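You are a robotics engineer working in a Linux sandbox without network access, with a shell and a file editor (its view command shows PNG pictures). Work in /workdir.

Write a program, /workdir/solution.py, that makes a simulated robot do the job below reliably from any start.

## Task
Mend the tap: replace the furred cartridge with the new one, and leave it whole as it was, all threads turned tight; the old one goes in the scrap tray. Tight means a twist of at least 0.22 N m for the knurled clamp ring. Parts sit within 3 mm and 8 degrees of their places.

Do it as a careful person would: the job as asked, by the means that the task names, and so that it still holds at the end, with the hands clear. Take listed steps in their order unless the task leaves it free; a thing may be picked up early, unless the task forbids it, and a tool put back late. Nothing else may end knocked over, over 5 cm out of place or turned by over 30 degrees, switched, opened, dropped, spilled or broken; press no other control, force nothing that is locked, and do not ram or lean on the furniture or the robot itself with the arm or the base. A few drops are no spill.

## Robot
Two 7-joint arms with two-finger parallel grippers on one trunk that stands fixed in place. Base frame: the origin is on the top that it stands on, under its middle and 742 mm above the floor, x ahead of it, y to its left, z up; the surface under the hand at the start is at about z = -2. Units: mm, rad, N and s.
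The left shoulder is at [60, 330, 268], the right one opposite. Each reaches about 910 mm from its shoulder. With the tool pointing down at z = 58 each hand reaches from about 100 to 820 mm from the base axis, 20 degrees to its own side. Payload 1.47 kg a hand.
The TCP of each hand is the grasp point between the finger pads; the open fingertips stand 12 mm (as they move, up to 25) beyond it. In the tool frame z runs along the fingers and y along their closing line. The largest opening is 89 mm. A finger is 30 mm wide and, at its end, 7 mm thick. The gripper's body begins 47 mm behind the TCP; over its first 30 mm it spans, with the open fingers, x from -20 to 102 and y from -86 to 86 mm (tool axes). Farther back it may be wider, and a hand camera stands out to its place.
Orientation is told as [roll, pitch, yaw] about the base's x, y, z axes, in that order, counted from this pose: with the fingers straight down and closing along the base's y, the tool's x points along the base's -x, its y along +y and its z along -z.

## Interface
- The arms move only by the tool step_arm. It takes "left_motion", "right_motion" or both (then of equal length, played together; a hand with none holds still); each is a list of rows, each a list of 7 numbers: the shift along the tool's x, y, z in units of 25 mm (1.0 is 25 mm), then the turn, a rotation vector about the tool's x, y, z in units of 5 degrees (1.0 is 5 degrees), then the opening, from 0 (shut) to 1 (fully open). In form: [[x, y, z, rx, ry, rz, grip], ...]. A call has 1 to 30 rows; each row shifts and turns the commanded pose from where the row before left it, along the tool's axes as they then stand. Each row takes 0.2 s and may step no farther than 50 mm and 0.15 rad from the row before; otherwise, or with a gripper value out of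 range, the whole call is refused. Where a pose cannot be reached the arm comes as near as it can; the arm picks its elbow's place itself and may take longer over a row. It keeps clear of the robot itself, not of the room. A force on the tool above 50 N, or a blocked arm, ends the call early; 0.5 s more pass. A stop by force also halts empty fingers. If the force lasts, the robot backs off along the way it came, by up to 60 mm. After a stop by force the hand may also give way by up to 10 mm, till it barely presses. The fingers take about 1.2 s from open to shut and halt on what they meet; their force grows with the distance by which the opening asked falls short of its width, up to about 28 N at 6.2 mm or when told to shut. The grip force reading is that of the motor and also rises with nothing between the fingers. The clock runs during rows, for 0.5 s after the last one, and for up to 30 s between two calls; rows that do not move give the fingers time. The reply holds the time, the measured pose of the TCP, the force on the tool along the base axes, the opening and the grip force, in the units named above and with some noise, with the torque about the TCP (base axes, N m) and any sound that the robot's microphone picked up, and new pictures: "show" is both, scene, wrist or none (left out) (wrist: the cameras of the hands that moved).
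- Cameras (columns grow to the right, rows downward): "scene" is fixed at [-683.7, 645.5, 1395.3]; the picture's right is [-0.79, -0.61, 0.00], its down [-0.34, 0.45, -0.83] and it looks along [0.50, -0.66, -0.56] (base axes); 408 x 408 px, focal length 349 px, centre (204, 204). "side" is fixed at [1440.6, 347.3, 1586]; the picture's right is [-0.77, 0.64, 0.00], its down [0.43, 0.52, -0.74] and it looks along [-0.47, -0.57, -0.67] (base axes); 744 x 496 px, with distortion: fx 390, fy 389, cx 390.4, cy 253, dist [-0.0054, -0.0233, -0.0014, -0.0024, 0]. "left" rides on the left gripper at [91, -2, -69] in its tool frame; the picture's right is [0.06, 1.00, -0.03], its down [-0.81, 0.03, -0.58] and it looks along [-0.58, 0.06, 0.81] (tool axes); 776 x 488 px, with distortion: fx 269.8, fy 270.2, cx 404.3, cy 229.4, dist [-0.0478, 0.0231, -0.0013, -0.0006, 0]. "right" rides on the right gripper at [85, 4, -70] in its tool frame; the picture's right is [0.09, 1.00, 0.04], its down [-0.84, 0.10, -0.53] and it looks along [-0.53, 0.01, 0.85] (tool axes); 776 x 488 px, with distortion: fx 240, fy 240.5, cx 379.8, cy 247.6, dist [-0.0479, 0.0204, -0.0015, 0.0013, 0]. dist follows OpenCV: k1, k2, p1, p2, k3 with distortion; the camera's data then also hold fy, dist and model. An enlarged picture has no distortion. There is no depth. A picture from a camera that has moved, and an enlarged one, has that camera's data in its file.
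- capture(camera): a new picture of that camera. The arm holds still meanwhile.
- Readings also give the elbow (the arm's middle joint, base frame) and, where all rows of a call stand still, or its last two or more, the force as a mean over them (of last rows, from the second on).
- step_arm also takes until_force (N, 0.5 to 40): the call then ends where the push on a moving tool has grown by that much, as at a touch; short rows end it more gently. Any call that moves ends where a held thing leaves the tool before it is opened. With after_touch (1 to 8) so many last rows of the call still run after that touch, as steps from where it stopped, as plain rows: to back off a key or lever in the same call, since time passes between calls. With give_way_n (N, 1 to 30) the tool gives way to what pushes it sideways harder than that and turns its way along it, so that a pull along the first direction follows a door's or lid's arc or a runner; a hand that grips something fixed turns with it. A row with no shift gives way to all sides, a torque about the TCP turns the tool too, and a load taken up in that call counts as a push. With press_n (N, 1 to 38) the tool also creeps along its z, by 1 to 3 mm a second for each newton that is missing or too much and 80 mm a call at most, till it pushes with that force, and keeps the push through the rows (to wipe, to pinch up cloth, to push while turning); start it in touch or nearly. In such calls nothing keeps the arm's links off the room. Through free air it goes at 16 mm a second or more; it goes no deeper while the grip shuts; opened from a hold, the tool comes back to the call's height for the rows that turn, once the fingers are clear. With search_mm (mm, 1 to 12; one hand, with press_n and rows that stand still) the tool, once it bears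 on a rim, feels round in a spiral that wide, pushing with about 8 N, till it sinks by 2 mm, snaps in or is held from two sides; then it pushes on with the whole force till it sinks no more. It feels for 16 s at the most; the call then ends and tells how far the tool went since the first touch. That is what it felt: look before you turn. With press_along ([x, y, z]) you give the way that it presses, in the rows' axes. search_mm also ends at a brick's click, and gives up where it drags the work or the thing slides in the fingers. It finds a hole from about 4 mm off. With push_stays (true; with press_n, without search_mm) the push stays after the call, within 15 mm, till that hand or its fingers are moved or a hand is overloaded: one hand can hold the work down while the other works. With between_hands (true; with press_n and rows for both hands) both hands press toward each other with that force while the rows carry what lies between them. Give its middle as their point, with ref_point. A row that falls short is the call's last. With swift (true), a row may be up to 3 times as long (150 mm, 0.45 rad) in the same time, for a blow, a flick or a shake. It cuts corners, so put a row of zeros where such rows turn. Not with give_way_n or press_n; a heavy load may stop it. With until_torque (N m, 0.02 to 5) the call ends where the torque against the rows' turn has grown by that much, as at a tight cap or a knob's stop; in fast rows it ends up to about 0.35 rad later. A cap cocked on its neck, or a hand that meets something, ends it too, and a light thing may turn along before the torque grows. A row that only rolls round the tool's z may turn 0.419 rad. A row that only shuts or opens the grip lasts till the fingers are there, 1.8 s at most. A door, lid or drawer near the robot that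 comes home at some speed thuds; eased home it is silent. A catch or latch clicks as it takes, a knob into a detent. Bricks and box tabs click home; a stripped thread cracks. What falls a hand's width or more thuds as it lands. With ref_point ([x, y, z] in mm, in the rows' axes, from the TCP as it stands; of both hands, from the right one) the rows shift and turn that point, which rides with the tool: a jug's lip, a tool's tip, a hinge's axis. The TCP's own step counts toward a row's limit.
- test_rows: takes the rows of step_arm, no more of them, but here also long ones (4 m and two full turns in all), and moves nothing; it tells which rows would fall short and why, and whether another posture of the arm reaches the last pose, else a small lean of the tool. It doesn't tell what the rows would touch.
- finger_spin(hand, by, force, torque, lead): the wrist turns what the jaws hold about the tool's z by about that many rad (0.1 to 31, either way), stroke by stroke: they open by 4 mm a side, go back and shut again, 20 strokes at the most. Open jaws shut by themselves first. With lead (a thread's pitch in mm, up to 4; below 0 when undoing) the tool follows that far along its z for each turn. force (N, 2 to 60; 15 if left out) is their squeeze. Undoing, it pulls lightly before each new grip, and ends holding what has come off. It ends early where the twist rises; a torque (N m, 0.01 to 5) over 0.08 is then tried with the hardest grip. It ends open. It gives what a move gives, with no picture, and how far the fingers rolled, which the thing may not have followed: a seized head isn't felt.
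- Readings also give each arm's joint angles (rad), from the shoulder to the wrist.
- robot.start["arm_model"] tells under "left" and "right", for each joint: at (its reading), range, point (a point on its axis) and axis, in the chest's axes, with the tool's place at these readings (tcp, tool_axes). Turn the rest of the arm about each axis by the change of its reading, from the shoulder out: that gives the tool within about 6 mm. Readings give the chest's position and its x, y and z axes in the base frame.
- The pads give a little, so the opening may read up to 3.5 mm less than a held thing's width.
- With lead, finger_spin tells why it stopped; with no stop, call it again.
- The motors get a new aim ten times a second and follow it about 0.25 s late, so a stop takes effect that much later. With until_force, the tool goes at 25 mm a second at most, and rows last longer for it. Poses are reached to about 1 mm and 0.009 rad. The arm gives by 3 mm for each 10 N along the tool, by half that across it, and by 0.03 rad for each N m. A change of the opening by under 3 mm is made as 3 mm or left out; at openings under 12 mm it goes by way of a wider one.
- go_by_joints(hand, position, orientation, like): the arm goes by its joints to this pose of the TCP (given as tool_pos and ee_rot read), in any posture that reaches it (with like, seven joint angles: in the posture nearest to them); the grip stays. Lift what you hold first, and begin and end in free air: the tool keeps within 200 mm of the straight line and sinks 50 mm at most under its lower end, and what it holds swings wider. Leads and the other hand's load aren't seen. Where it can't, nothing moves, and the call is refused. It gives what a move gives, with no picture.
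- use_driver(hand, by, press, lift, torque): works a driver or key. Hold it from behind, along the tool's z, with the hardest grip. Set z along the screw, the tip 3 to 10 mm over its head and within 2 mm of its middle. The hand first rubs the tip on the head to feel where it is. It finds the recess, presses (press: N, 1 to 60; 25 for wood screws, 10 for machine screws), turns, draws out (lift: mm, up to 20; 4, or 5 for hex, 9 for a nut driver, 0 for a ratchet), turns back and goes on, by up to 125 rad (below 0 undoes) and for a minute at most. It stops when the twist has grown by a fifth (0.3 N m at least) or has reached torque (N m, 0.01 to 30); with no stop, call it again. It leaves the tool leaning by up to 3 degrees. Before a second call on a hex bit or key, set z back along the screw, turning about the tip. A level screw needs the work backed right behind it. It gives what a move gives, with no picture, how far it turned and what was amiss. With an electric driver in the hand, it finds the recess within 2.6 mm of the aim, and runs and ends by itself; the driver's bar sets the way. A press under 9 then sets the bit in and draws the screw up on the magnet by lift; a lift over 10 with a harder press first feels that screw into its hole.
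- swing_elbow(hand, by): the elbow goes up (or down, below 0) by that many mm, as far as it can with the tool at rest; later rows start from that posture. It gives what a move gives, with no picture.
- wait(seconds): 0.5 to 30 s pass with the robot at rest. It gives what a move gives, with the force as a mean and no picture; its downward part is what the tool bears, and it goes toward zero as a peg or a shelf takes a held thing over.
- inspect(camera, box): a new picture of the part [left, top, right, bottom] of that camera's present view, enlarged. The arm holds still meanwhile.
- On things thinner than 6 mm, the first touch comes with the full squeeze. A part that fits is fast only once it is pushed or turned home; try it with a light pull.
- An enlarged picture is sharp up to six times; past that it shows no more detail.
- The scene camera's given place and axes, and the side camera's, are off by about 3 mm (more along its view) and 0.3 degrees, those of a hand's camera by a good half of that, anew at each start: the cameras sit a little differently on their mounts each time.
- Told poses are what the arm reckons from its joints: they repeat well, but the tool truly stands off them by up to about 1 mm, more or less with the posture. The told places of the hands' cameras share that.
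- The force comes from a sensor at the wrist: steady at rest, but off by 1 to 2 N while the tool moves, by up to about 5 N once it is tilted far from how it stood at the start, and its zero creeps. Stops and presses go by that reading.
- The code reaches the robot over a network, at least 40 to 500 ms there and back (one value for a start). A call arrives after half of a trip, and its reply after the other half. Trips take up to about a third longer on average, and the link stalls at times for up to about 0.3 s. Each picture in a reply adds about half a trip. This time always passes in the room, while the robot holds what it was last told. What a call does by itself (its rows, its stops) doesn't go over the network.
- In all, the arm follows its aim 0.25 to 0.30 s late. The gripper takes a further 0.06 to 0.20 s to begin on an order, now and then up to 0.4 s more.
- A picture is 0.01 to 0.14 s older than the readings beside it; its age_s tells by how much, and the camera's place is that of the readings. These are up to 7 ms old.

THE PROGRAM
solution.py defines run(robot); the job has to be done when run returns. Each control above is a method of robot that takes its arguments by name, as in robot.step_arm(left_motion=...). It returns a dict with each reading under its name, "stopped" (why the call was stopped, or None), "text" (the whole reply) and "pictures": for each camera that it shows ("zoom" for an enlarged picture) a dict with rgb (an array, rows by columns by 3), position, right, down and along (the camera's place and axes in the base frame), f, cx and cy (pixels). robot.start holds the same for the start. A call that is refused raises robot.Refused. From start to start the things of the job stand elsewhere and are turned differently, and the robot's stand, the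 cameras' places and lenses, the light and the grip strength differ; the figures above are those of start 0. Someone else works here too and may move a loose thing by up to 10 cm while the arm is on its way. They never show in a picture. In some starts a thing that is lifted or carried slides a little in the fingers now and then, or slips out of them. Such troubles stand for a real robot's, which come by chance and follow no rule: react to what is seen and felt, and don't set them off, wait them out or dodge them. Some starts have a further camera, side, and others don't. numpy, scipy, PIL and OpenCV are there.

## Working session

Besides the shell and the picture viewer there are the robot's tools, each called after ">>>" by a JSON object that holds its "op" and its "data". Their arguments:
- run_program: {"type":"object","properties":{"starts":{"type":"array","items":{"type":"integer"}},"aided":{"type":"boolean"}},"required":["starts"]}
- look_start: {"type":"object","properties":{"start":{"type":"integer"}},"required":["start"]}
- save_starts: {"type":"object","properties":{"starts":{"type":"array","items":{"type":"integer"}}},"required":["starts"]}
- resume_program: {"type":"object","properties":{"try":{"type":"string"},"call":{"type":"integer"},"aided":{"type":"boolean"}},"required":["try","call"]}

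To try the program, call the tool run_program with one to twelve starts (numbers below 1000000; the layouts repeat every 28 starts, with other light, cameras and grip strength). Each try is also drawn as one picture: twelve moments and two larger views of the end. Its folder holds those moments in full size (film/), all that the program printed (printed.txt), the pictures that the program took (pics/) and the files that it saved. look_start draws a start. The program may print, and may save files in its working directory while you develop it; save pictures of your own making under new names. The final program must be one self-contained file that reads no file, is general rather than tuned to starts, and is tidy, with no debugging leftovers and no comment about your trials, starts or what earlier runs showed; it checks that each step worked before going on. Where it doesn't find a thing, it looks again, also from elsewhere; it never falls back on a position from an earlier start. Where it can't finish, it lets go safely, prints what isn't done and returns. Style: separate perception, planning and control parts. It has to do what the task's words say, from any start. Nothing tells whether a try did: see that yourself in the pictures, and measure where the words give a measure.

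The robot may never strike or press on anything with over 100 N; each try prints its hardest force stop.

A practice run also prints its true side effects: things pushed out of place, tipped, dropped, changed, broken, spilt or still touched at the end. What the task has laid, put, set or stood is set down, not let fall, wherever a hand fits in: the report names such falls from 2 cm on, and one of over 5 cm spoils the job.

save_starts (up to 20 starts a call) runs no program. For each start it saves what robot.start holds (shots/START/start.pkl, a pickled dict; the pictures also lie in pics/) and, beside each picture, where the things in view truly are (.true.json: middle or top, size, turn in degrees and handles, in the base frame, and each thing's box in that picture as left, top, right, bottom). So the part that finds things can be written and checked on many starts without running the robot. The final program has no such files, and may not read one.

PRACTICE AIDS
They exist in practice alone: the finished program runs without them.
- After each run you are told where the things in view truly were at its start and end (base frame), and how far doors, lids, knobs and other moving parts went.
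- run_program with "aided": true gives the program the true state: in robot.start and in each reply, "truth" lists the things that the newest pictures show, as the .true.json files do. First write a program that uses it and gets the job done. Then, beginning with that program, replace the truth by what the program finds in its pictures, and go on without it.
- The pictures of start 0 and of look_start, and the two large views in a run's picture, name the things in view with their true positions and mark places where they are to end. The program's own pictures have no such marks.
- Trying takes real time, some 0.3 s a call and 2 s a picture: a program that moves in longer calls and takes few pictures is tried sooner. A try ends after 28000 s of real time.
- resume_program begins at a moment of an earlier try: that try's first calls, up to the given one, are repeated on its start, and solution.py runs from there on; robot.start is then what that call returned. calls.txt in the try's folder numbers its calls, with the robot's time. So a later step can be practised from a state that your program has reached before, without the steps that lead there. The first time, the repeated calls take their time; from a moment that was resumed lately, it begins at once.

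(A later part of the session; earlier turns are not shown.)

```bash
cd /workdir && cat src/p4_job.py | sed -n 330,620p
```

```text
            self.close_on(part, pose, grasp)
        except Trouble:
            self.arm, self.held, self.hold, idle = giver, part, hold, self.arm
            raise
        finally:
            idle.release()
            idle.rest()

    def stand_up(self, part, next_hand):
        """Takes a loose part however it lies and stands it on a free place of the table."""
        grasp = Planner(self.scene, part).any_grasp(part, self.scene.loose[part])
        if grasp.strain > FORBIDDEN:
            raise Lost(f"no hand gets at the {part.name}")
        self.pick(part, grasp)
        if from_below(part, grasp.tool):
            self.hand_over()
        self.park(next_hand)

    def fetch(self, part, hands, places, pitches):
        """Takes a loose part so that one of the hands can bring it to one of the places; stands it up if need be."""
        for bearable in (1.2, 1.2, 1.8, 2.5, 2.5):
            pose = self.find(part)
            planner = Planner(self.scene, part)
            grasp = planner.grasps(part, pose, hands, places, pitches)[0]
            if grasp.strain < bearable and pose.tilt < 0.5 and not self.scene.over_plate(pose.p):
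                return self.pick(part, grasp)
            self.stand_up(part, min(hands, key=lambda hand: planner.grasps(part, places[0], [hand])[0].strain))
        raise Trouble(f"the {part.name} could not be stood up")

    def release(self):
        self.held = None
        self.arm.release()

    def set_down(self, place):
        part, arm = self.held, self.arm
        self.see_held()
        tool = place @ self.hold.inverse()
        with self.trying(tool):
            arm.go(tool.lifted(20), mm=15.0)
            if not arm.lower(tool.p[2] - 20, 3.5, mm=2.5):
                raise Trouble(f"the {part.name} found nothing to stand on")
            if arm.p[2] > tool.p[2] + 10:
                raise Trouble(f"something is in the way under the {part.name}")
        self.scene.loose[part] = Pose.upright(at_height(place.p, self.scene.floor(place.p)), place.yaw)
        if place.tilt > 0.1:
            self.scene.astray.add(part)
        self.release()

    def park(self, next_hand=None):
        """Stands the held part on a free place of the table."""
        arm = self.arm
        place = Planner(self.scene).parking_place(self.held, self.hold, arm.hand, arm.p, next_hand or self.fitter)
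        self.travel((place @ self.hold.inverse()).lifted(35), place @ self.hold.inverse())
        self.set_down(place)

    # ---- taking the tap apart

    def draw_off(self, part):
        """Takes the top part off the tap and keeps it in the hand; False if it is not on the tap."""
        scene, arm = self.scene, self.use(self.fitter)
        grasp = Planner(scene).grasps(part, scene.seat(part), [self.fitter], pitches=[0])[0]
        if part is RING:
            grasp.tool = scene.grasp(part, self.sweep()[0] - scene.tap.yaw)
        tool = scene.seat(part) @ grasp.tool
        self.travel(tool.lifted(70), tool, grasp.width + JAW_ROOM)
        pose = self.see_on_tap(part)
        if apart(tool.p, scene.tap.p) > 8:
            raise Trouble("the tap has moved")
        if not pose:
            scene.fitted.remove(part)
            self.lose(part)
            return False
        self.close_on(part, pose, grasp)
        if part is RING:
            self.unscrew()
        else:
            self.pull()
        scene.fitted.remove(part)
        arm.nudge(max(scene.summit + 13 - (arm.pose @ self.hold).p[2], 0) * UP, mm=6.0)
        return True

    def pull(self):
        """Pulls the held part free. The tap is light: if it starts to come along, the other hand holds it down."""
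        way, step = (24, 3.0) if self.held in (OLD, NEW) else (3, 1.5)
        if not self.arm.ease_off(way, step, slack=2):
            with self.tap_held_down():
                if not self.arm.ease_off(way, step, slack=way + 5):
                    raise Trouble(f"the {self.held.name} did not come off")

    @contextlib.contextmanager
    def tap_held_down(self):
        """Has the resting hand press on the tap's plate meanwhile, if it can get there."""
        helper = self.arms[OTHER[self.arm.hand]]
        ways = Planner(self.scene).ways_to_plate(helper.hand, helper.pose, self.arm.pose)
        way = next(filter(helper.reaches, ways), None)
        if way is None:
            yield
            return
        try:
            with self.trying(way[-1], helper):
                helper.go(*way, mm=25.0, width=0.0)
                helper.settle(way[-1], within=2)
                if not helper.lower(way[-1].p[2] - 25, 3.0):
                    raise Trouble("the tap's plate was not felt")
                helper.push(30, way[-1].p[2] - 25)
            yield
        finally:
            come = np.argmin([np.linalg.norm(pose.p - helper.p) for pose in way])
            with contextlib.suppress(Blocked):
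                helper.go(*way[come::-1], mm=25.0)
            if apart(helper.p, way[0].p) > 20:
                helper.rest()

    def new_grip_on_ring(self, axis, yaw):
        arm, width = self.arm, RING.width * self.scene.scale
        arm.set_jaws(width + 11)
        tool = Pose(axis, tool_axes(yaw))
        arm.go(tool)
        arm.settle(tool)
        if not arm.grip(width):
            raise Trouble("the jaws lost the ring")
        arm.bear(0)

    def unscrew(self):
        """Turns the ring anticlockwise, stroke by stroke, till a light pull lifts it."""
        arm, (low, high) = self.arm, self.sweep()
        for _ in range(math.ceil(36 / (high - low))):
            start = arm.p
            arm.nudge(THREAD_RISE * (high - low) * UP, (high - low) * UP, give_way_n=3)
            arm.aim, end = arm.pose, arm.p
            if all(arm.bear(2.0) > -2.5 for _ in range(3)):
                self.hold = self.scene.grasp(RING).inverse()
                return
            arm.nudge(end - arm.aim.p)
            self.new_grip_on_ring(at_height((start + end) / 2, end[2]), low)
        raise Trouble("the ring did not come off")

    def take_off(self, part):
        """Brings a part from the tap to the table, also if it has come to lean on the tap."""
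        if part in self.scene.fitted and self.draw_off(part):
            self.park()
        for _ in range(3):
            if self.find(part).p[2] < self.scene.seat(NEW).p[2] - 20:
                return
            self.stand_up(part, self.fitter)
        raise Trouble(f"the {part.name} still lies on the tap")

    def scrap(self):
        """Draws the furred cartridge and stands it in the tray, by way of the table if the other hand has to."""
        scene = self.scene

        def tray_place():
            return Planner(scene).tray_place(self.hold, self.arm.hand)

        if OLD in scene.fitted and self.draw_off(OLD) and tray_place()[0] > 1:
            self.park(Planner(scene).grasps(OLD, scene.tray, SHOULDER)[0].hand)
        if not self.held:
            if self.in_tray():
                return
            self.fetch(OLD, SHOULDER, Planner(scene).tray_places(), PITCHES)
        for _ in range(4):
            place = tray_place()[1]
            self.travel((place @ self.hold.inverse()).lifted(110), place @ self.hold.inverse())
            if self.see_tray(self.look(scene.tray.p, 200)) < 10:
                break
        self.set_down(place)
        if not self.in_tray():
            raise Trouble("the furred cartridge is not in the tray")

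    def in_tray(self):
        middle = self.find(OLD).apply(OLD.top / 3 * UP)
        if apart(middle, self.scene.tray.p) < 180:
            self.see_tray(self.look_down(self.scene.tray.p, 250))
        return within(self.scene.tray, np.subtract(TRAY_SIZE, 30), middle)

    # ---- putting it together

    def put_on(self, part):
        scene = self.scene
        if part in scene.fitted:
            self.take_off(part)
        seat = scene.seat(part)
        places = [seat @ Pose.upright(0 * UP, yaw) for yaw in (range(6) if part is RING else [0])]
        self.fetch(part, [self.fitter], places, [0.0])
        seated = self.enter(part)
        scene.fitted.append(part)
        if part is RING:
            self.screw_on()
        else:
            self.push_on(seated)
        self.release()
        self.see_tap(unsure=part)
        gap = self.press_top(part, 4.0 if part is RING else 39.0) - scene.seat(part).p[2] - part.top * scene.scale
        if abs(gap) > (2.0 if "snap" in self.arm.heard or part in (NEW, RING) else 0.7):
            raise Trouble(f"the {part.name} stands {gap:.1f} mm off its seat")
        pose = self.see_on_tap(part)
        if not pose or part.keyed and abs(wrap(pose.yaw - scene.tap.yaw)) > math.radians(6):
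            raise Trouble(f"the {part.name} does not sit straight")

    def enter(self, part):
        """Brings the held part over the tap and lowers it till it bears; gives the TCP's height when seated."""
        scene, arm, wound_back = self.scene, self.arm, self.sweep()[1]

        def target():
            seat = scene.seat(part)
            if part is RING:
                seat = seat @ Pose.upright(0 * UP, wound_back - lean_and_yaw((seat @ self.hold.inverse()).R)[1])
            return seat @ self.hold.inverse()

        clear = scene.summit + 6 - scene.seat(part).p[2]
        planner = Planner(scene)
        beside = [target().lifted(clear + 30) @ Pose.upright((0, side, 0)) for side in (-55, 55)]
        self.travel(min(beside, key=lambda tool: planner.strain(arm.hand, tool.lifted(60), part.width)), target())
        arm.wait(0.5)
        self.see_held()
        self.see_tap()
        slide = scene.grasp(part).inverse().p - self.hold.p
        if np.linalg.norm(lean_and_yaw(target().R)[0]) > 0.2 or abs(slide[2]) > 6:
            raise Trouble(f"the {part.name} has slid in the fingers")
        arm.go(target().lifted(clear + 20), target().lifted(clear), mm=15.0)
        arm.settle(target().lifted(clear), within=0.35)
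        seated = target().p[2]
        entered = seated + part.entry * scene.scale
        arm.lower(seated, 3.5)
        if arm.p[2] > entered:
            arm.push(8, entered)
        if arm.p[2] > entered:
            arm.feel_for_hole()
        if arm.p[2] > entered:
            raise Trouble(f"the {part.name} did not go on")
        return seated

    def push_on(self, seated):
        """Pushes the held part down; the cartridge is turned to and fro if its lug misses the notch."""
        arm = self.arm
        arm.push(27 if self.held is NEW else 12, seated - 1.5)
        for angle in (0.06, -0.12, 0.18, -0.24) if self.held is NEW else ():
            if arm.p[2] > seated + 2.5:
                arm.nudge(spin=angle * UP)
                arm.push(27, seated - 1.5)
        arm.relax()

    def screw_on(self):
        """Turns the ring clockwise under a light push, stroke by stroke, till it is tight."""
        arm, (low, high) = self.arm, self.sweep()
        axis = self.scene.seat(RING).p
        for _ in range(math.ceil(42 / (high - low))):
            start = arm.p
            stopped = arm.nudge(spin=(low - high) * UP, pivot=axis, until_torque=0.15, press_n=4, give_way_n=3)
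            arm.aim, end = arm.pose, arm.p
            if stopped and (twist := arm.tighten(TIGHT)):
                print(f"The clamp ring is turned tight with {twist:.2f} N m.")
                return
            self.new_grip_on_ring(at_height((start + end) / 2, end[2]), high)
            axis = None
        raise Trouble("the ring did not get tight")

    def press_top(self, part, force):
        """Presses on a part on the tap with the fingertips; gives the height of its top."""
        arm, width = self.arm, part.astride * self.scene.scale
        tool = self.over_tap(part.seat + part.top, arm.yaw).lifted(fingertip(width))
        arm.go(Pose(at_height(tool.p, max(arm.p[2], tool.p[2] + 35)), tool.R))
        arm.set_jaws(width)
        arm.go(tool.lifted(15), mm=10.0)
        arm.settle(tool.lifted(15))
        arm.lower(tool.p[2] - 10, 3.0, mm=2.0)
        arm.push(force, tool.p[2] - 10)
        top, felt = arm.p[2] - fingertip(arm.width), arm.force[2] > 2 or "snap" in arm.heard
        arm.go(tool.lifted(8), tool.lifted(55), mm=20.0)
        if not felt:
            raise Trouble(f"the {part.name} was not felt")
        return top


def run(robot):
    job = Job(robot)
    steps = job.steps()
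    try:
        while steps:
            job.attempt(steps[0][1])
            del steps[0]
    except (Trouble, robot.Refused) as trouble:
        print(f"Stopped: {trouble}. Not done: " + "; ".join(name for name, _ in steps) + ".")
        with contextlib.suppress(Trouble, robot.Refused):
            job.let_go()
    else:
        print("The tap is mended.")
    with contextlib.suppress(Trouble, robot.Refused):
        if job.arm:
            job.arm.rest()
```

```bash
cd /workdir && cat src/p3_control.py
```

```text
# ======================================================================================
# Control
# ======================================================================================

class Trouble(Exception):
    """A step did not work."""


class Blocked(Trouble):
    """The arm did not get where it was sent."""


class Unreachable(Blocked):
    """The arm would not get to a pose, so it was not sent."""


class Dropped(Trouble):
    """What the hand held has left it."""


class Lost(Trouble):
    """A part is nowhere to be seen, or can't be got at."""


def camera_pose(picture):
    axes = np.transpose([picture[name] for name in ("right", "down", "along")])
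    return Pose(np.array(picture["position"], float), Rotation.from_matrix(axes).as_matrix())


class Arm:
    """One arm. It keeps track of the commanded pose (aim) and of what the jaws hold."""

    FULL_OPENING = 89.0
    SIDE_GIVE = 0.12
    AXIAL_GIVE = 0.4
    UPRIGHT_REACH = 450.0
    EASY_POSTURE = [0, -0.05, 0, 1.55, 0, 1.65, 0]

    def __init__(self, robot, hand, readings):
        self.robot, self.hand, self.readings = robot, hand, readings
        self.aim = self.pose
        self.opening = 1.0
        self.held_width = None
        self.zero, self.zero_twist = np.zeros(3), 0.0
        self.heard = ""
        self.lens = robot.start["pictures"][hand]
        self.mount = self.pose.inverse() @ camera_pose(self.lens)
        self.correction = Pose.upright(0 * UP)

    def look(self, point, radius, cover=()):
        """A view from the hand's camera that shows at least that radius round a point."""
        x, y, depth = (self.pose @ self.mount).inverse().apply(point)
        whole = np.array(self.lens["rgb"].shape[1::-1], float)
        size = whole * np.clip(2 * radius * self.lens["f"] / depth / whole[1], 1 / 6, 1)
        middle = np.array([x, y]) * self.lens["f"] / depth + (self.lens["cx"], self.lens["cy"])
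        corner = np.clip(middle - size / 2, 0, whole - size)
        box = [int(v) for v in (*corner, *(corner + size))]
        picture = self.robot.inspect(camera=self.hand, box=box)["pictures"]["zoom"]
        tool = camera_pose(picture) @ self.mount.inverse()
        return View(picture, camera_pose(picture) @ self.correction, tool, [(finger_shape(self.width), tool), *cover])

    def reading(self, name):
        return np.array(self.readings[f"{self.hand}_{name}"], float)

    @property
    def pose(self):
        roll, pitch, yaw = self.reading("ee_rot")
        return Pose(self.reading("tool_pos"), tool_axes(yaw, pitch, roll))

    @property
    def p(self):
        return self.reading("tool_pos")

    @property
    def yaw(self):
        return lean_and_yaw(self.pose.R)[1]

    @property
    def width(self):
        return float(self.reading("width"))

    @property
    def force(self):
        return self.reading("ft_force") - self.zero

    @property
    def twist(self):
        """The torque on the tool about the upright axis."""
        return self.reading("torque")[2] - self.zero_twist

    def wound(self, goal):
        """Whether shoulder and upper arm have turned far against each other, or too far for a move to the goal."""
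        shoulder, _, upper_arm = self.reading("joint angles")[:3] * (1 if self.hand == "right" else -1)
        lead = shoulder + math.pi - outward(self.hand, self.p)
        return max(abs(lead), abs(upper_arm)) > 1.2 or abs(lead + outward(self.hand, goal) - math.pi) > 1.8

    def tare(self):
        self.zero, self.zero_twist = self.reading("ft_force"), self.reading("torque")[2]

    def row(self, start, end):
        step = start.inverse() @ end
        spin = np.degrees(Rotation.from_matrix(step.R).as_rotvec())
        return [float(v) for v in (*(step.p / 25), *(spin / 5), self.opening)]

    def rest_rows(self, count):
        return [[0.0] * 6 + [self.opening]] * count

    def rows_through(self, goals, mm=40.0, rad=0.13):
        """Rows from the aim straight through the goals, turning the way the wrist has room for."""
        rows, last = [], self.aim
        lean, yaw = lean_and_yaw(last.R)
        wrist = self.reading("joint angles")[6] * (1 if self.hand == "left" else -1)
        middle = outward(self.hand, last.p) + wrist
        state = np.array([*last.p, *lean, middle + wrap(yaw - middle)])
        for goal in goals:
            lean, yaw = lean_and_yaw(goal.R)
            middle = outward(self.hand, goal.p)
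            end = np.array([*goal.p, *lean, middle + wrap(yaw - middle)])
            way = end - state
            count = max(1, math.ceil(max(np.linalg.norm(way[:3]) / mm, np.linalg.norm(way[3:]) / rad)))
            for s in np.linspace(state, end, count + 1)[1:]:
                pose = Pose(s[:3], turn(s[3:6]) @ tool_axes(s[6]))
                rows.append(self.row(last, pose))
                last = pose
            state = end
        return rows

    def take_in(self, reply):
        self.readings.update(reply)
        self.heard += "".join(line for line in reply["text"].splitlines() if line.startswith("heard"))
        if reply["stopped"]:
            self.aim = self.pose
        if self.held_width is not None and (self.width < self.held_width - 3
                                            or "left the tool" in (reply["stopped"] or "")):
            self.held_width = None
            raise Dropped("the part left the fingers")

    def send(self, rows, **options):
        """Plays the rows and returns why they stopped, or None."""
        for i in range(0, len(rows), 30):
            reply = self.robot.step_arm(**{f"{self.hand}_motion": rows[i:i + 30]}, **options)
            self.take_in(reply)
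            if reply["stopped"]:
                return reply["stopped"]
            if "out of reach" in reply["text"]:
                self.aim = self.pose
                raise Blocked("the arm fell short")
        return None

    def reaches(self, goals):
        self.aim = self.pose
        rows = self.rows_through(goals[:-2:3] + goals[-2:], 400.0, 1.0)
        return "fall short" not in self.robot.test_rows(**{f"{self.hand}_motion": rows})["text"]

    def go(self, *goals, mm=40.0, width=None):
        """Moves through free air. Jaws that are to narrow do so on the way; they widen only at its end."""
        if width is not None:
            self.opening = min(self.opening, width / self.FULL_OPENING)
        self.aim = self.pose
        rows = self.rows_through(goals, mm)
        self.aim = goals[-1]
        stopped = self.send(rows)
        if stopped and "left the tool" in stopped:
            self.go(goals[-1], mm=mm)
        elif stopped:
            raise Blocked(stopped)
        if width is not None and abs(min(width, self.FULL_OPENING) - self.width) > 2:
            self.set_jaws(width)

    def settle(self, goal, within=0.5):
        """Takes out the error that a move has left, and zeroes the force there."""
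        self.aim = self.pose
        for gain in (1.0, 0.8, 0.6, 0.6):
            miss = Rotation.from_matrix(goal.R @ self.pose.R.T).as_rotvec()
            self.nudge(gain * (goal.p - self.p), gain * miss)
            if apart(goal.p, self.p) < within:
                break
        self.aim = self.pose
        self.tare()

    def nudge(self, shift=(0, 0, 0), spin=(0, 0, 0), mm=10.0, pivot=None, **options):
        """Shifts and turns the aim along the base axes, then rests for a steady force."""
        start, shift, spin = self.aim, np.array(shift, float), np.array(spin, float)
        count = max(1, math.ceil(max(np.linalg.norm(shift) / mm, np.linalg.norm(spin) / 0.14)))
        pivot = start.p if pivot is None else pivot
        way = [Pose(pivot + t * shift, turn(t * spin)) @ Pose(start.p - pivot, start.R)
               for t in np.linspace(0, 1, count + 1)]
        self.aim = way[-1]
        return self.send([self.row(a, b) for a, b in zip(way, way[1:])] + self.rest_rows(2), **options)

    def lower(self, z, force, mm=3.0):
        """Sinks to a height or to a touch; True if it touched."""
        return self.nudge((z - self.p[2]) * UP, mm=mm, until_force=force) is not None

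    def advance(self, way, force):
        """Goes that way or to a touch; gives how much of it is left."""
        goal = self.p + way
        self.nudge(way, mm=5.0, until_force=force)
        return (goal - self.p) @ unit(way)

    def bear(self, rise):
        """Shifts the aim up or down while in touch, giving way to the sideways force."""
        side = self.force[:2]
        give = np.clip(self.SIDE_GIVE * side, -1, 1) * (np.linalg.norm(side) > 0.8)
        self.nudge((*give, rise))
        return self.force[2]

    def relax(self):
        """Takes the load off the tool without moving it."""
        for _ in range(4):
            force = self.force
            if np.linalg.norm(force) < 2.5:
                break
            self.nudge(force * (self.SIDE_GIVE, self.SIDE_GIVE, self.AXIAL_GIVE * 0.8))

    def push(self, force, lowest):
        """Presses down step by step, up to a force, a height or a snap."""
        self.heard = ""
        for _ in range(40):
            if self.force[2] > force or self.p[2] < lowest or "snap" in self.heard:
                break
            self.bear(-min(2.5, 0.25 * force) if self.force[2] < 28 else -1.2)

    def ease_off(self, way, step, slack):
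        """Pulls up step by step; True once what it holds has come that way and hangs free.

        It goes back down if it has risen by the slack and still bears a load.
        """
        seated = self.p[2]
        for _ in range(30):
            load, rise = -self.bear(step), self.p[2] - seated
            if rise > way and load < 3:
                return True
            if load > 40 or rise > (slack if load > 13 else way + 15):
                break
        self.nudge((seated - self.aim.p[2]) * UP, mm=2.0)
        self.relax()
        return False

    def tighten(self, twist):
        """Turns clockwise in small steps till three in a row have met that twist on average, or any five.

        Gives the greatest twist, or None if it stayed too low.
        """
        felt = []
        for _ in range(20):
            self.nudge(spin=-0.022 * UP)
            felt.append(self.twist)
            if sum(felt[-3:]) > 3 * twist or np.greater(felt, twist).sum() >= 5:
                return max(felt)
        return None

    def feel_for_hole(self):
        self.send(self.rest_rows(3), press_n=9, search_mm=3)
        self.aim = self.pose

    def set_jaws(self, width):
        self.held_width = None
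        self.opening = min(1.0, width / self.FULL_OPENING)
        self.send(self.rest_rows(3))

    def grip(self, width):
        """Shuts the jaws; True if they hold something of that width."""
        self.set_jaws(0.0)
        if width - 4.5 < self.width < width + 2.5:
            self.held_width = self.width
        return self.held_width is not None

    def release(self):
        """Opens the jaws and draws the hand away."""
        self.set_jaws(self.width + JAW_ROOM)
        tool = self.pose
        way = -tool.R[:, 2] if tool.R[2, 2] > -0.3 and tool.p[2] > 300 else tool.along_pads(UP)
        self.go(tool.shifted(50 * way * (tool.p[2] < 420)), mm=20.0)

    def withdraw(self, goal):
        """Rises, gets away from either shoulder or in from far out, and goes to the goal."""
        hand, R = self.hand, self.pose.R
        with contextlib.suppress(Blocked):
            self.go(Pose(at_height(self.p, max(self.p[2], min(ceiling(hand, self.p), 330))), R))
        off = at_height(self.p[:2] - SHOULDER[OTHER[hand]], 0)
        if np.linalg.norm(off) < KEEP_OFF:
            self.advance(unit(off) * (KEEP_OFF + 20) - off, 5)
        reach = apart(self.p, SHOULDER[hand])
        inward = (reach - np.clip(reach, 260, 560)) * heading(outward(hand, self.p))
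        self.go(Pose(at_height(self.p + inward, max(self.p[2], 330)), R), goal)

    def gather(self):
        """Goes before its shoulder, where the upper arm can stand upright, and unwinds its joints there."""
        place = at_height(SHOULDER[self.hand] + (self.UPRIGHT_REACH, 0), 430)
        for _ in range(8):
            with contextlib.suppress(Blocked):
                self.withdraw(Pose(place, tool_axes(math.pi)))
                break
        else:
            raise Blocked("the arm does not get free")
        self.swing_elbow(400)
        with contextlib.suppress(self.robot.Refused):
            self.take_in(self.robot.go_by_joints(hand=self.hand, position=place.tolist(), orientation=[0, 0, math.pi],
                                                 like=self.EASY_POSTURE))

    def rest(self):
        """Goes out of the other arm's way."""
        self.gather()
        place = at_height(SHOULDER[self.hand] * (5.5, 2.0), 430)
        self.go(Pose(place, tool_axes(outward(self.hand, place))))

    def wait(self, seconds):
        self.take_in(self.robot.wait(seconds=seconds))

    def swing_elbow(self, rise):
        with contextlib.suppress(self.robot.Refused):
            self.take_in(self.robot.swing_elbow(hand=self.hand, by=rise))
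```

```bash
cd /workdir && cat src/p2_plan.py
```

```text
# ======================================================================================
# Planning
# ======================================================================================

JAW_ROOM = 22.0         # how much wider than a part the jaws open round it
RUN_UP = 55.0           # from how far off the hand goes straight to a loose part
PITCHES = (0.0, 0.3, -0.3)
EASY_REACH = 210, 600   # how far from its shoulder a hand points down at any height
KEEP_OFF = 245.0        # how near an open hand may come to the other shoulder
MEETING = (370.0, 0.0)  # where the hands pass a part on
CAMERA = (88, 0, -70)   # roughly where a hand's camera sits, in the tool's axes
WRIST_BACK = 247.0      # from the TCP to the wrist, along the tool
WRIST_ASIDE = 76.0      # and on from there to the forearm, across it
ROUND_WRIST = np.array([50 * (math.sqrt(i / 32) * heading(i * GOLDEN_ANGLE) - UP) for i in range(33)])
HAND_BALLS = np.array([(0, 0, 0, 35), (0, -35, -40, 35), (0, 35, -40, 35), (0, 0, -95, 62), (85, 0, -80, 45),
                       (0, 0, -170, 52)])   # the hand's bulk: middles in the tool's axes, and radii
FORBIDDEN = 20.0        # the strain of a pose in which the wrist would meet something


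def outward(hand, p):
    """The yaw in the middle of the wrist's range: the camera faces away from the shoulder."""
    d = p[:2] - SHOULDER[hand]
    return math.atan2(d[1], d[0]) + math.pi


def ceiling(hand, p):
    """How high over p the hand can point down."""
    return SHOULDER_HEIGHT - WRIST_BACK + math.sqrt(max(640 ** 2 - (apart(p, SHOULDER[hand]) - WRIST_ASIDE) ** 2, 0))


def lean_and_yaw(R):
    """Splits a tool's orientation into its lean from straight down and its yaw."""
    axis = np.cross(-UP, R[:, 2]) + (1e-7, 0, 0)
    lean = unit(axis) * math.atan2(np.linalg.norm(axis), -R[2, 2])
    return lean, Pose(UP, turn(-lean) @ R @ TOOL_DOWN).yaw


@lru_cache
def hand_points(width):
    """Points on the underside of the fingers, the gripper and the camera, in the tool's axes."""
    tip = fingertip(width)
    fingers = [(x, side * (width / 2 + out), tip - back) for x in (-15, 0, 15) for side in (1, -1)
               for out, back in ((0, 0), (8, 0), (15, 10), (19, 44), (34, 55), (52, 63))]
    body = [(x, y, -47) for x in (-20, 10, 40, 70, 102) for y in (-45, -15, 15, 45)]
    return np.array(fingers + body + [(x, y, -77) for x in (-44, 118) for y in (-25, 0, 25)], float)


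def wrist_points(hand, tool):
    """Points on the underside of the wrist, in the room."""
    wrist = tool.backed(WRIST_BACK).p
    joint = wrist + WRIST_ASIDE * turn(lean_and_yaw(tool.R)[0]) @ heading(outward(hand, tool.p))
    return np.concatenate([centre + ROUND_WRIST for centre in (joint, wrist, tool.backed(170).p)])


def gap_between(hand, tool, other_tool):
    """The gap between the two hands with their forearms, each taken as a chain of balls."""
    def balls(hand, tool):
        forearm = np.linspace(tool.backed(WRIST_BACK).p, at_height(SHOULDER[hand], 520), 7)
        return np.r_[np.c_[tool.apply(HAND_BALLS[:, :3]), HAND_BALLS[:, 3]], np.c_[forearm, np.full(7, 60)]]

    a, b = balls(hand, tool)[:, None], balls(OTHER[hand], other_tool)
    return (np.linalg.norm((a - b)[..., :3], axis=-1) - (a + b)[..., 3]).min()


def from_below(part, tool):
    """Whether a grasp leaves the part's top free for the other hand."""
    return tool.R[2, 2] > 0.95 and (part is not LEVER or abs(tool.R[0, 1]) > 0.9)


def grown(image, mm):
    size = 2 * round(mm / CELL) + 1
    return cv2.dilate(image.astype(np.float32), cv2.getStructuringElement(cv2.MORPH_ELLIPSE, (size, size)))


def excess(value, easy, limit):
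    """0 up to the easy value, 1 at the limit, and growing fast beyond it."""
    return np.maximum((value - easy) / (limit - easy), 0) ** 2


def cheapest(options):
    return min(options, key=lambda option: option[0])


def within(pose, size, points):
    return np.all(abs(pose.inverse().apply(points)[..., :2]) < np.array(size) / 2, axis=-1)


@dataclass
class Scene:
    """What is known of the work."""
    top: np.ndarray     # the cells of the plan that are table
    tap: Pose
    scale: float
    tray: Pose
    stand: np.ndarray
    fitted: list        # the parts on the tap, from the bottom up
    loose: dict         # the poses of the parts that lie about
    astray: set = field(default_factory=set)        # loose parts that fell and have not been seen since
    refused: list = field(default_factory=list)     # (hand, pose) that did not work in the present step

    @property
    def table(self):
        return self.tap.p[2]

    @property
    def summit(self):
        """The height of the open tap's highest point: its spindle's end, or its neck."""
        return self.table + self.scale * (NEW.seat + NEW.top if self.fitted else NECK_TOP)

    def shape(self, part):
        return Shape(part.solids, self.scale)

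    def bodies(self, without):
        """The shapes and poses of the tap, the robot's feet and the loose parts but one."""
        return [(tap_shape(self.fitted, self.scale), self.tap), (TRUNK, Pose.upright(self.table * UP)),
                *((ARM_FOOT, Pose.upright(at_height(p, self.table))) for p in SHOULDER.values()),
                *((self.shape(part), pose) for part, pose in self.loose.items() if part is not without)]

    def holders(self):
        return [(TRAY, self.tray), (STAND, Pose.upright(at_height(self.stand, self.table)))]

    def seat(self, part):
        return Pose.upright(self.tap.apply(part.seat * self.scale * UP), self.tap.yaw)

    def over_plate(self, points):
        plate = self.tap @ Pose.upright((PLATE_MIDDLE * self.scale, 0, 0))
        return within(plate, np.multiply(PLATE_SIZE, self.scale), points)

    def floor(self, p):
        """The height on which a loose thing rests at p."""
        if self.over_plate(p):
            return self.table + PLATE_TOP * self.scale
        return self.table + TRAY_FLOOR * within(self.tray, TRAY_SIZE, p)

    def has_room(self, part, pose):
        """Whether a part in that pose is sunk neither in the table nor in the tap."""
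        points = pose.lifted(6).apply(self.shape(part).points)
        inside = tap_shape(self.fitted, self.scale).contains(self.tap.inverse().apply(points))
        return points[:, 2].min() > self.table - 9 and inside.mean() < 0.06

    def grounded(self, part, pose, eye):
        """A part's pose, brought along the line of sight onto the floor if it is nearly there."""
        gap, sight = pose.apply(self.shape(part).points)[:, 2].min() - self.floor(pose.p), pose.p - eye
        return pose.shifted(-gap * sight / sight[2]) if abs(gap) < 5 else pose

    def grasp(self, part, yaw=0.0, pitch=0.0):
        """The tool's pose, in the part's axes, that takes it from its top."""
        R = tool_axes(yaw, pitch)
        tips = (part.grip * self.scale + 15 * abs(math.sin(pitch))) * UP
        return Pose(tips - fingertip(part.width * self.scale) * R[:, 2], R)


@dataclass
class Grasp:
    strain: float
    hand: str
    tool: Pose      # in the part's axes
    width: float
    room: float = JAW_ROOM
    way_out: np.ndarray = field(default_factory=UP.copy)    # the hand comes from there and leaves that way


class Planner:
    """Chooses hands, grasps, places and ways from the heights of all that stands around."""

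    UNKNOWN_HEIGHT = 275.0

    def __init__(self, scene, without=None):
        self.scene = scene
        self.tap, self.spout = tap_shape(scene.fitted, scene.scale), Shape(SPOUT, scene.scale)
        things = np.full(scene.top.shape, scene.table, np.float32)
        for shape, pose in scene.holders() + scene.bodies(without):
            for points in shape.pieces(pose):
                under = footprint(points)
                things[under] = np.maximum(things[under], points[:, 2].max())
            if shape is TRAY:
                things[within(pose, np.subtract(TRAY_SIZE, 24), PLAN)] = pose.p[2]
        taken = things > scene.table + 1
        unknown = ~ndimage.binary_fill_holes(scene.top | (grown(taken, 60) > 0))
        heights = np.where(grown(unknown, 20) > 0, scene.table + self.UNKNOWN_HEIGHT, things)
        self.heights = [grown(heights, margin) for margin in (4, 15, 30)]
        self.space = CELL * ndimage.distance_transform_edt(~taken & scene.top)
        self.border = CELL * ndimage.distance_transform_edt(~unknown)

    def strain(self, hand, tool, width, room=JAW_ROOM):
        """How awkward a pose is for a hand that is open round that width: 0 is easy, 1 at a limit."""
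        back = tool.backed(WRIST_BACK).p - at_height(SHOULDER[hand], SHOULDER_HEIGHT)
        along = back @ tool.R[:, 2]
        stretch = math.hypot(along, math.sqrt(max(back @ back - along ** 2, 0)) - WRIST_ASIDE)
        lean, yaw = lean_and_yaw(tool.R)
        twist = abs(wrap(yaw - outward(hand, tool.p)))
        strain = excess(stretch, 150, 112) + excess(stretch, 580, 630) + excess(twist, 2.3, 2.9) + 0.02 * twist
        strain += excess(apart(tool.p, SHOULDER[OTHER[hand]]), KEEP_OFF + 25, KEEP_OFF)
        wrist = wrist_points(hand, tool)
        points = np.concatenate([tool.apply(hand_points(round(min(width + room, 89)))), wrist[wrist[:, 2] < 220]])
        for centre, radius in ((SHOULDER[hand], 60), (SHOULDER[OTHER[hand]], 135), (0, 35)):
            gap = np.linalg.norm(points[:, :2] - centre, axis=1).min() - radius
            strain += excess(gap - 40 * excess(np.linalg.norm(lean), 0.3, 1.0), 35, 0)
        if apart(tool.p, self.scene.tap.p) > 25:
            index = cells(points)
            strain += sum(weight * np.clip((heights[index] + 2 - points[:, 2]).max() / 4, 0, None) ** 0.2
                          for weight, heights in zip((2.5, 0.3, 0.07), self.heights))
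        strain += FORBIDDEN * np.any(wrist[:, 2] < self.heights[1][cells(wrist)] - 20)
        strain += 2 * sum(other == hand and apart(pose.p, tool.p) < 40 and np.trace(pose.R.T @ tool.R) > 2.9
                          for other, pose in self.scene.refused)
        return strain + np.linalg.norm(lean) / 2

    def sweep(self, hand):
        """The strain and the two ends of the hand's easiest wide turn over the tap."""
        p = (self.scene.seat(RING) @ self.scene.grasp(RING)).p
        yaws = outward(hand, p) + np.arange(-12, 13) * 0.2
        strains = [self.strain(hand, Pose(p, tool_axes(yaw)), RING.width) for yaw in yaws]
        return min((max(strains[i:j + 1]) + 0.08 * (14 - j + i), yaws[i], yaws[j])
                   for i, j in itertools.combinations(range(len(yaws)), 2) if 5 <= j - i <= 14)

    def grasps(self, part, pose, hands, places=(), pitches=PITCHES):
        """Ways to take an upright part, the easiest first; with places, to bring it to one of them too.

        The new cartridge is best taken with its lug toward the camera.
        """
        width = part.width * self.scene.scale
        found = []
        for hand, pitch in itertools.product(hands, pitches):
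            yaws = outward(hand, pose.p) - pose.yaw + np.arange(16) * math.pi / 8
            for yaw in (0, math.pi) if part is LEVER else yaws:
                tool = self.scene.grasp(part, yaw, pitch)
                strain = self.strain(hand, pose @ tool, width) + 0.12 * (1 + tool.R[1, 0]) * (part is NEW)
                strain += min((self.strain(hand, place @ tool, width) for place in places if strain < 3), default=0)
                found.append(Grasp(strain, hand, tool, width))
        return sorted(found, key=lambda grasp: grasp.strain)

    def pinches(self, part):
        """All poses in a part's axes in which the jaws fit round it, each with its width and its cost.

        Some take it with just one side of the pads, for cramped places.
        """
        scale, points = self.scene.scale, self.scene.shape(part).points
        for (middle, closing, width), side, i in itertools.product(part.pinches, (1, -1), range(32)):
            along = turn(closing * i * math.pi / 16) @ unit(np.cross(closing, (0, 1e-3, 1)))
            R, width = np.transpose([np.cross(side * closing, along), side * closing, along]), width * scale
            for aside in (0, 16, -16):
                tool = Pose(middle * scale + aside * R[:, 0], R).backed(fingertip(width) - 6)
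                inside = tool.inverse().apply(points)
                pressed, *met = (inside[finger_shape(round(width + room)).contains(inside)] for room in (-3, 3, 14))
                held = len(set(np.sign(pressed[:, 1]))) == 2 or not aside
                if held and inside[:, 2].min() > -42 and not any(map(len, met)):
                    yield tool, width, 2 / width + abs(aside) / 25

    def any_grasp(self, part, pose):
        """The easiest way to take a part that lies any way up, so that it can be stood on its foot."""
        load, found = pose.apply(self.scene.shape(part).points[::12]), []
        for tool, width, cost in self.pinches(part):
            if (pose @ tool).R[2, 2] > -0.45:
                continue
            cost += 0.5 if from_below(part, tool) else self.standing(part, tool.inverse())[0]
            for room in (JAW_ROOM, 9):
                for toll, before, way in self.ways_out(pose @ tool, width + room, load):
                    found += [Grasp(self.strain(hand, before, width, room) + cost + toll + 6 / room,
                                    hand, tool, width, room, way) for hand in SHOULDER]
        return min(found, key=lambda grasp: grasp.strain)

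    def ways_out(self, tool, opening, load):
        """How a hand can take a load away: upward, or on the tap's plate also level, from under the spout.

        Gives for each way its cost, the pose that has to be free from above, and its direction.
        """
        tap, up = self.scene.tap, tool.along_pads(UP)
        ways = [(0.0, tool, up)]
        if not self.scene.over_plate(load).any():
            return ways
        aside = tool.along_pads(unit(at_height(-tool.R[:, 2], 0)) + 0.1 * UP)
        own = np.concatenate([tool.lifted(-2).apply(hand_points(round(min(opening, 89))) * (1, share, 1))
                              + 4 * heading(2.1 * i) for i, share in enumerate((1, 1, 1, 0.6, 0.2))])
        ways += [(cost, tool.shifted(RUN_UP * way), way) for cost, way in ((0.5, up), (0.7, aside))
                 if way[2] > 0.05 and not self.tap.bars(tap, own, way)]
        snags = [self.spout.bars(tap, load, way) + self.spout.bars(tap, load + RUN_UP * way, UP) for *_, way in ways]
        return [(cost + min(40 * snag, 2), before, way) for (cost, before, way), snag in zip(ways, snags)]

    def standing(self, part, hold):
        """How a held part is best set down: the strain, and its pose over the floor.

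        Where the hand can't lean far enough, the part is set on its edge and tips onto its foot.
        Where that won't do either, it is laid down as it hangs.
        """
        lean, options = lean_and_yaw(hold.R.T)[0], []
        points = np.concatenate([self.scene.shape(part).points, hold.inverse().apply(hand_points(round(part.width)))])
        for share in np.linspace(0, 1, 16):
            pose = Pose(0 * UP, turn(-share * lean))
            rise, left = -(points @ pose.R[2]).min(), (1 - share) * np.linalg.norm(lean)
            risk = excess(pose.tilt, 0, math.atan2(part.width, part.top)) + excess(rise, 0, 20)
            options.append((min(risk, 1.5) + excess(left, 0.5, 1.3) + 0.01 * left, pose.lifted(rise)))
        return cheapest(options)

    def meeting(self, part, hold, hand):
        """The pose in which one hand holds a part out to the other, and that other hand's grasp."""
        width, options = part.width * self.scene.scale, []
        facing = turn((math.copysign(math.pi / 2, SHOULDER[hand][1]), 0, 0))
        closing = math.atan2(hold.R[1, 1], hold.R[1, 0])
        for i, yaw in itertools.product(range(16), (closing, closing + math.pi)):
            pose = Pose(at_height(MEETING, self.scene.table + 390), facing) @ Pose.upright(0 * UP, i * math.pi / 8)
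            give, take = pose @ hold.inverse(), self.scene.grasp(part, yaw)
            strain = self.strain(hand, give, width) + self.strain(OTHER[hand], pose @ take, width)
            options.append((strain, give, Grasp(strain, OTHER[hand], take, width, way_out=facing @ UP)))
        return cheapest(options)[1:]

    def ways_to_plate(self, hand, start, other):
        """Ways on which a shut hand reaches in past the other one to just over the tap's plate, the easiest first."""
        scene, options = self.scene, []

        def crowding(way):
            return excess(min(gap_between(hand, pose, other) for pose in way), 40, 10)

        for x, y, lean, i, twist in itertools.product((-25, 30, 85, 125), (-55, 55), (0.5, 0.75, 1.0), range(16),
                                                      range(-2, 3)):
            R = turn(lean * heading(i * math.pi / 8)) @ tool_axes(outward(hand, scene.tap.p) + twist)
            corner = min(hand_points(0)[:36] @ R.T, key=lambda point: point[2])
            tool = Pose(scene.tap.apply(np.multiply((x, y, PLATE_TOP), scene.scale)) - corner, R)
            way = [tool.lifted(12).backed(distance) for distance in (240, 160, 80, 0)]
            options.append((max(self.strain(hand, pose, 0, 0) for pose in way) + excess(x, 50, 170), way))
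        options.sort(key=lambda option: option[0] + crowding(option[1]))
        ways = [(strain, self.route(hand, start, way[0], np.empty((0, 3))) + way) for strain, way in options[:60]]
        ways = sorted(((strain + crowding(way), way) for strain, way in ways), key=lambda option: option[0])
        return [way for strain, way in ways if strain < 2.5]

    def fitter(self):
        """The hand that is to work on the tap."""
        scene = self.scene

        def cost(hand):
            errands = (self.grasps(NEW, scene.loose[NEW], [hand])[0], self.grasps(OLD, scene.tray, [hand])[0])
            return (self.sweep(hand)[0] + self.grasps(LEVER, scene.seat(LEVER), [hand], pitches=[0])[0].strain
                    + 0.1 * excess(apart(scene.tap.p, SHOULDER[hand]), 400, 570)
                    + sum(0.2 * min(grasp.strain, 1.5) for grasp in errands))

        return min(SHOULDER, key=cost)

    def tray_places(self):
        return [self.scene.tray @ Pose.upright((x, y, 0), yaw) for yaw in np.arange(12) * math.pi / 6
                for x, y in ((0, 0), (25, 12), (25, -12), (-25, 12), (-25, -12))]

    def tray_place(self, hold, hand):
        """The strain and the pose of the easiest place in the tray for the held cartridge."""
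        return cheapest((self.strain(hand, place @ hold.inverse(), OLD.width) + apart(place.p, self.scene.tray.p) / 200,
                         place) for place in self.tray_places())

    def parking_place(self, part, hold, hand, start, next_hand):
        """Where a held part can stand on the table with room all round, in easy reach of both hands."""
        spots = PLAN[::7, ::7].reshape(-1, 3) + self.scene.table * UP
        costs = np.linalg.norm(spots - start, axis=1) / 1000
        costs += excess(self.space[cells(spots)], 115, 50) + excess(self.border[cells(spots)], 190, 80)
        for shoulder in (SHOULDER[hand], SHOULDER[next_hand]):
            costs += excess(abs(np.linalg.norm(spots[:, :2] - shoulder, axis=1) - 415), 160, 230)
        outline, width = self.scene.shape(part).points[::10], part.width * self.scene.scale
        stance, options = self.standing(part, hold)[1], []
        for i, yaw in itertools.product(np.argsort(costs)[:90:2], np.arange(16) * math.pi / 8):
            foot = Pose.upright(spots[i], yaw)
            place = foot @ stance
            again = [self.strain(next_hand, foot @ self.scene.grasp(part, side), width) for side in (0, math.pi)]
            cost = costs[i] + self.strain(hand, (place @ hold.inverse()).lifted(8), width) + max(again) / 2
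            options.append((cost + excess(self.space[cells(place.apply(outline))].min(), 70, 15), place))
        return cheapest(options)[1]

    def lookout(self, hand, p, beside=None):
        """A pose high over p, or as near as is easy, from which the camera sees it; or one beside such a pose."""
        scene, yaw = self.scene, math.pi + np.clip(outward(hand, p) - math.pi, -1.6, 1.6)
        radius = np.clip(apart(p, SHOULDER[hand]), *EASY_REACH)
        spot = at_height(SHOULDER[hand], max(scene.table + 310, p[2] + 190)) - radius * heading(yaw)
        tools = [beside @ Pose.upright(120 * heading(0.3 * i)) if beside else Pose(spot, tool_axes(yaw + 0.4 * i))
                 for i in range(-6, 7)]
        around = [p + 20 * heading(i) for i in range(6)]
        return min(tools, key=lambda tool: (self.strain(hand, tool, 60)
                                            + self.tap.hides(scene.tap, around, tool.apply(CAMERA)).mean()))

    def route(self, hand, start, goal, load):
        """Poses round the shoulder to over the goal that keep the hand and its load (tool axes) over all things.

        The tool leans only at the two ends.
        """
        ends = []
        for pose in (start, goal):
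            lean, yaw = lean_and_yaw(pose.R)
            side = outward(hand, pose.p)
            ends.append(np.array([pose.p[2], side, apart(pose.p, SHOULDER[hand]), wrap(yaw - side), *lean]))
        level = (min if len(load) else max)(start.p[2], goal.p[2])
        leave, arrive = ([level, end[1], np.clip(end[2], *EASY_REACH), end[3], 0, 0, 0] for end in ends)
        states = [ends[0]]
        for end in (leave, arrive, ends[1]):
            steps = abs(end - states[-1])[1:] / (0.09, 35, 0.25, 0.15, 0.15, 0.15)
            states.extend(np.linspace(states[-1], end, int(steps.max()) + 2)[1:])
        states = np.array(states)
        margin, width = (20, 50) if len(load) else (60, 89)

        def safe_height(pose, margin):
            own = np.concatenate([pose.apply(hand_points(width)), wrist_points(hand, pose)])
            points = np.concatenate([own - 20 * math.sin(pose.tilt) * UP, pose.apply(load)])
            ground = np.maximum(self.heights[1][cells(points)], self.scene.table + margin)
            return (np.minimum(ground + margin, self.scene.table + self.UNKNOWN_HEIGHT + 15) - points[:, 2]).max()

        poses = [Pose(at_height(SHOULDER[hand], 0) - radius * heading(side), turn(lean) @ tool_axes(side + twist))
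                 for _, side, radius, twist, *lean in states]
        heights = np.maximum(np.minimum(states[:, 0], [ceiling(hand, pose.p) for pose in poses]),
                             ndimage.maximum_filter1d([safe_height(pose, margin) for pose in poses], 3))
        over_goal = poses[-1].lifted(max(goal.p[2], safe_height(poses[-1], 30)))
        return [pose.lifted(z) for pose, z in zip(poses, heights)] + [over_goal]

    def resting_spots(self, p):
        """Spots round p on the table and on the tap's plate."""
        steps = np.arange(-200, 201, 80)
        return [at_height(q, z) for q in (p + (x, y, 0) for x in steps for y in steps)
                if apart(p, q) < 270 and self.border[cells(q + 40 * unit(p - q))] > 0
                for z in {self.scene.floor(q + 50 * heading(i)) for i in range(6)}]

    def search_points(self, p):
        """Places that cover the table in reach, beginning and ending at p."""
        grid = [q for q in PLAN[95:290:70, 35::70].reshape(-1, 3) if self.border[cells(q)] > 0]
        return [p] + sorted((q for q in grid if apart(p, q) > 60), key=lambda q: apart(p, q)) + [p]
```

```bash
cd /workdir && cp -r src src_v8 && ./mk.sh final && awk 'length>120' solution.py | wc -l && python3 - <<'E'
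import ast,re
s=open('solution.py').read()
t=ast.parse(s)
names=set()
for n in ast.walk(t):
    if isinstance(n,(ast.FunctionDef,ast.ClassDef)): names.add(n.name)
    elif isinstance(n,ast.Name) and isinstance(n.ctx,ast.Store): names.add(n.id)
    elif isinstance(n,ast.alias): names.add((n.asname or n.name).split('.')[0])
    elif isinstance(n,ast.arg): names.add(n.arg)
    elif isinstance(n,ast.Attribute) and isinstance(n.ctx,ast.Store): names.add(n.attr)
print([n for n in names if len(re.findall(r'\b'+re.escape(n)+r'\b',s))<2])
E
grep -n -i "start [0-9]\|trial\|debug\|truth\|open(\|imwrite\|TODO" solution.py; cat src/p0_model.py
```

```text
1996 solution.py
0
['__matmul__', 'run']
"""Mends the mixer tap: lever, dome and ring off, cartridges changed, and all put back.

The file has five parts: the shapes of the things, perception, planning, control and the job.
Lengths are in mm, angles in rad, forces in N and torques in N m.
"""
import contextlib
import itertools
import math
from dataclasses import dataclass, field, replace
from functools import cached_property, lru_cache, partial

import cv2
import numpy as np
from scipy import linalg, ndimage, optimize
from scipy.spatial.transform import Rotation

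# ======================================================================================
# Geometry and the shapes of the things
# ======================================================================================

UP = np.array([0.0, 0.0, 1.0])
GOLDEN_ANGLE = math.pi * (3 - math.sqrt(5))     # steps by it spread points evenly
TOOL_DOWN = np.diag([-1.0, 1.0, -1.0])
SHOULDER = {"left": np.array([60.0, 330.0]), "right": np.array([60.0, -330.0])}
SHOULDER_HEIGHT = 268.0
OTHER = {"left": "right", "right": "left"}


def wrap(angle):
    return (angle + math.pi) % (2 * math.pi) - math.pi


def unit(v):
    return v / np.maximum(np.linalg.norm(v, axis=-1, keepdims=True), 1e-9)


def heading(angle):
    return np.array([math.cos(angle), math.sin(angle), 0.0])


def at_height(p, z):
    return np.array([p[0], p[1], z], float)


def apart(p, q):
    """Level distance between two points."""
    return math.hypot(p[0] - q[0], p[1] - q[1])


def turn(vector):
    return Rotation.from_rotvec(vector).as_matrix()


def tool_axes(yaw, pitch=0.0, roll=0.0):
    return Rotation.from_euler("xyz", [roll, pitch, yaw]).as_matrix() @ TOOL_DOWN


def fingertip(width):
    """How far the fingertips stand beyond the TCP; they swing on 55 mm links."""
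    return math.sqrt(55.0 ** 2 - (width / 2 - 9.0) ** 2) - 30.0


@dataclass
class Pose:
    p: np.ndarray
    R: np.ndarray

    @staticmethod
    def upright(p, yaw=0.0):
        return Pose(np.array(p, float), turn(yaw * UP))

    def __matmul__(self, other):
        return Pose(self.p + self.R @ other.p, self.R @ other.R)

    def inverse(self):
        return Pose(-self.R.T @ self.p, self.R.T)

    def shifted(self, way):
        return Pose(self.p + way, self.R)

    def lifted(self, height):
        return self.shifted(height * UP)

    def backed(self, distance):
        """A tool's pose drawn back along its fingers."""
        return self.shifted(-distance * self.R[:, 2])

    def along_pads(self, way):
        """The direction nearest to that way in which a tool does not move along its closing line."""
        return unit(way - way @ self.R[:, 1] * self.R[:, 1])

    def apply(self, points):
        return np.asarray(points, float) @ self.R.T + self.p

    @property
    def yaw(self):
        return math.atan2(self.R[1, 0] - self.R[0, 1], self.R[0, 0] + self.R[1, 1])

    @property
    def tilt(self):
        return math.acos(np.clip(self.R[2, 2], -1, 1))
```

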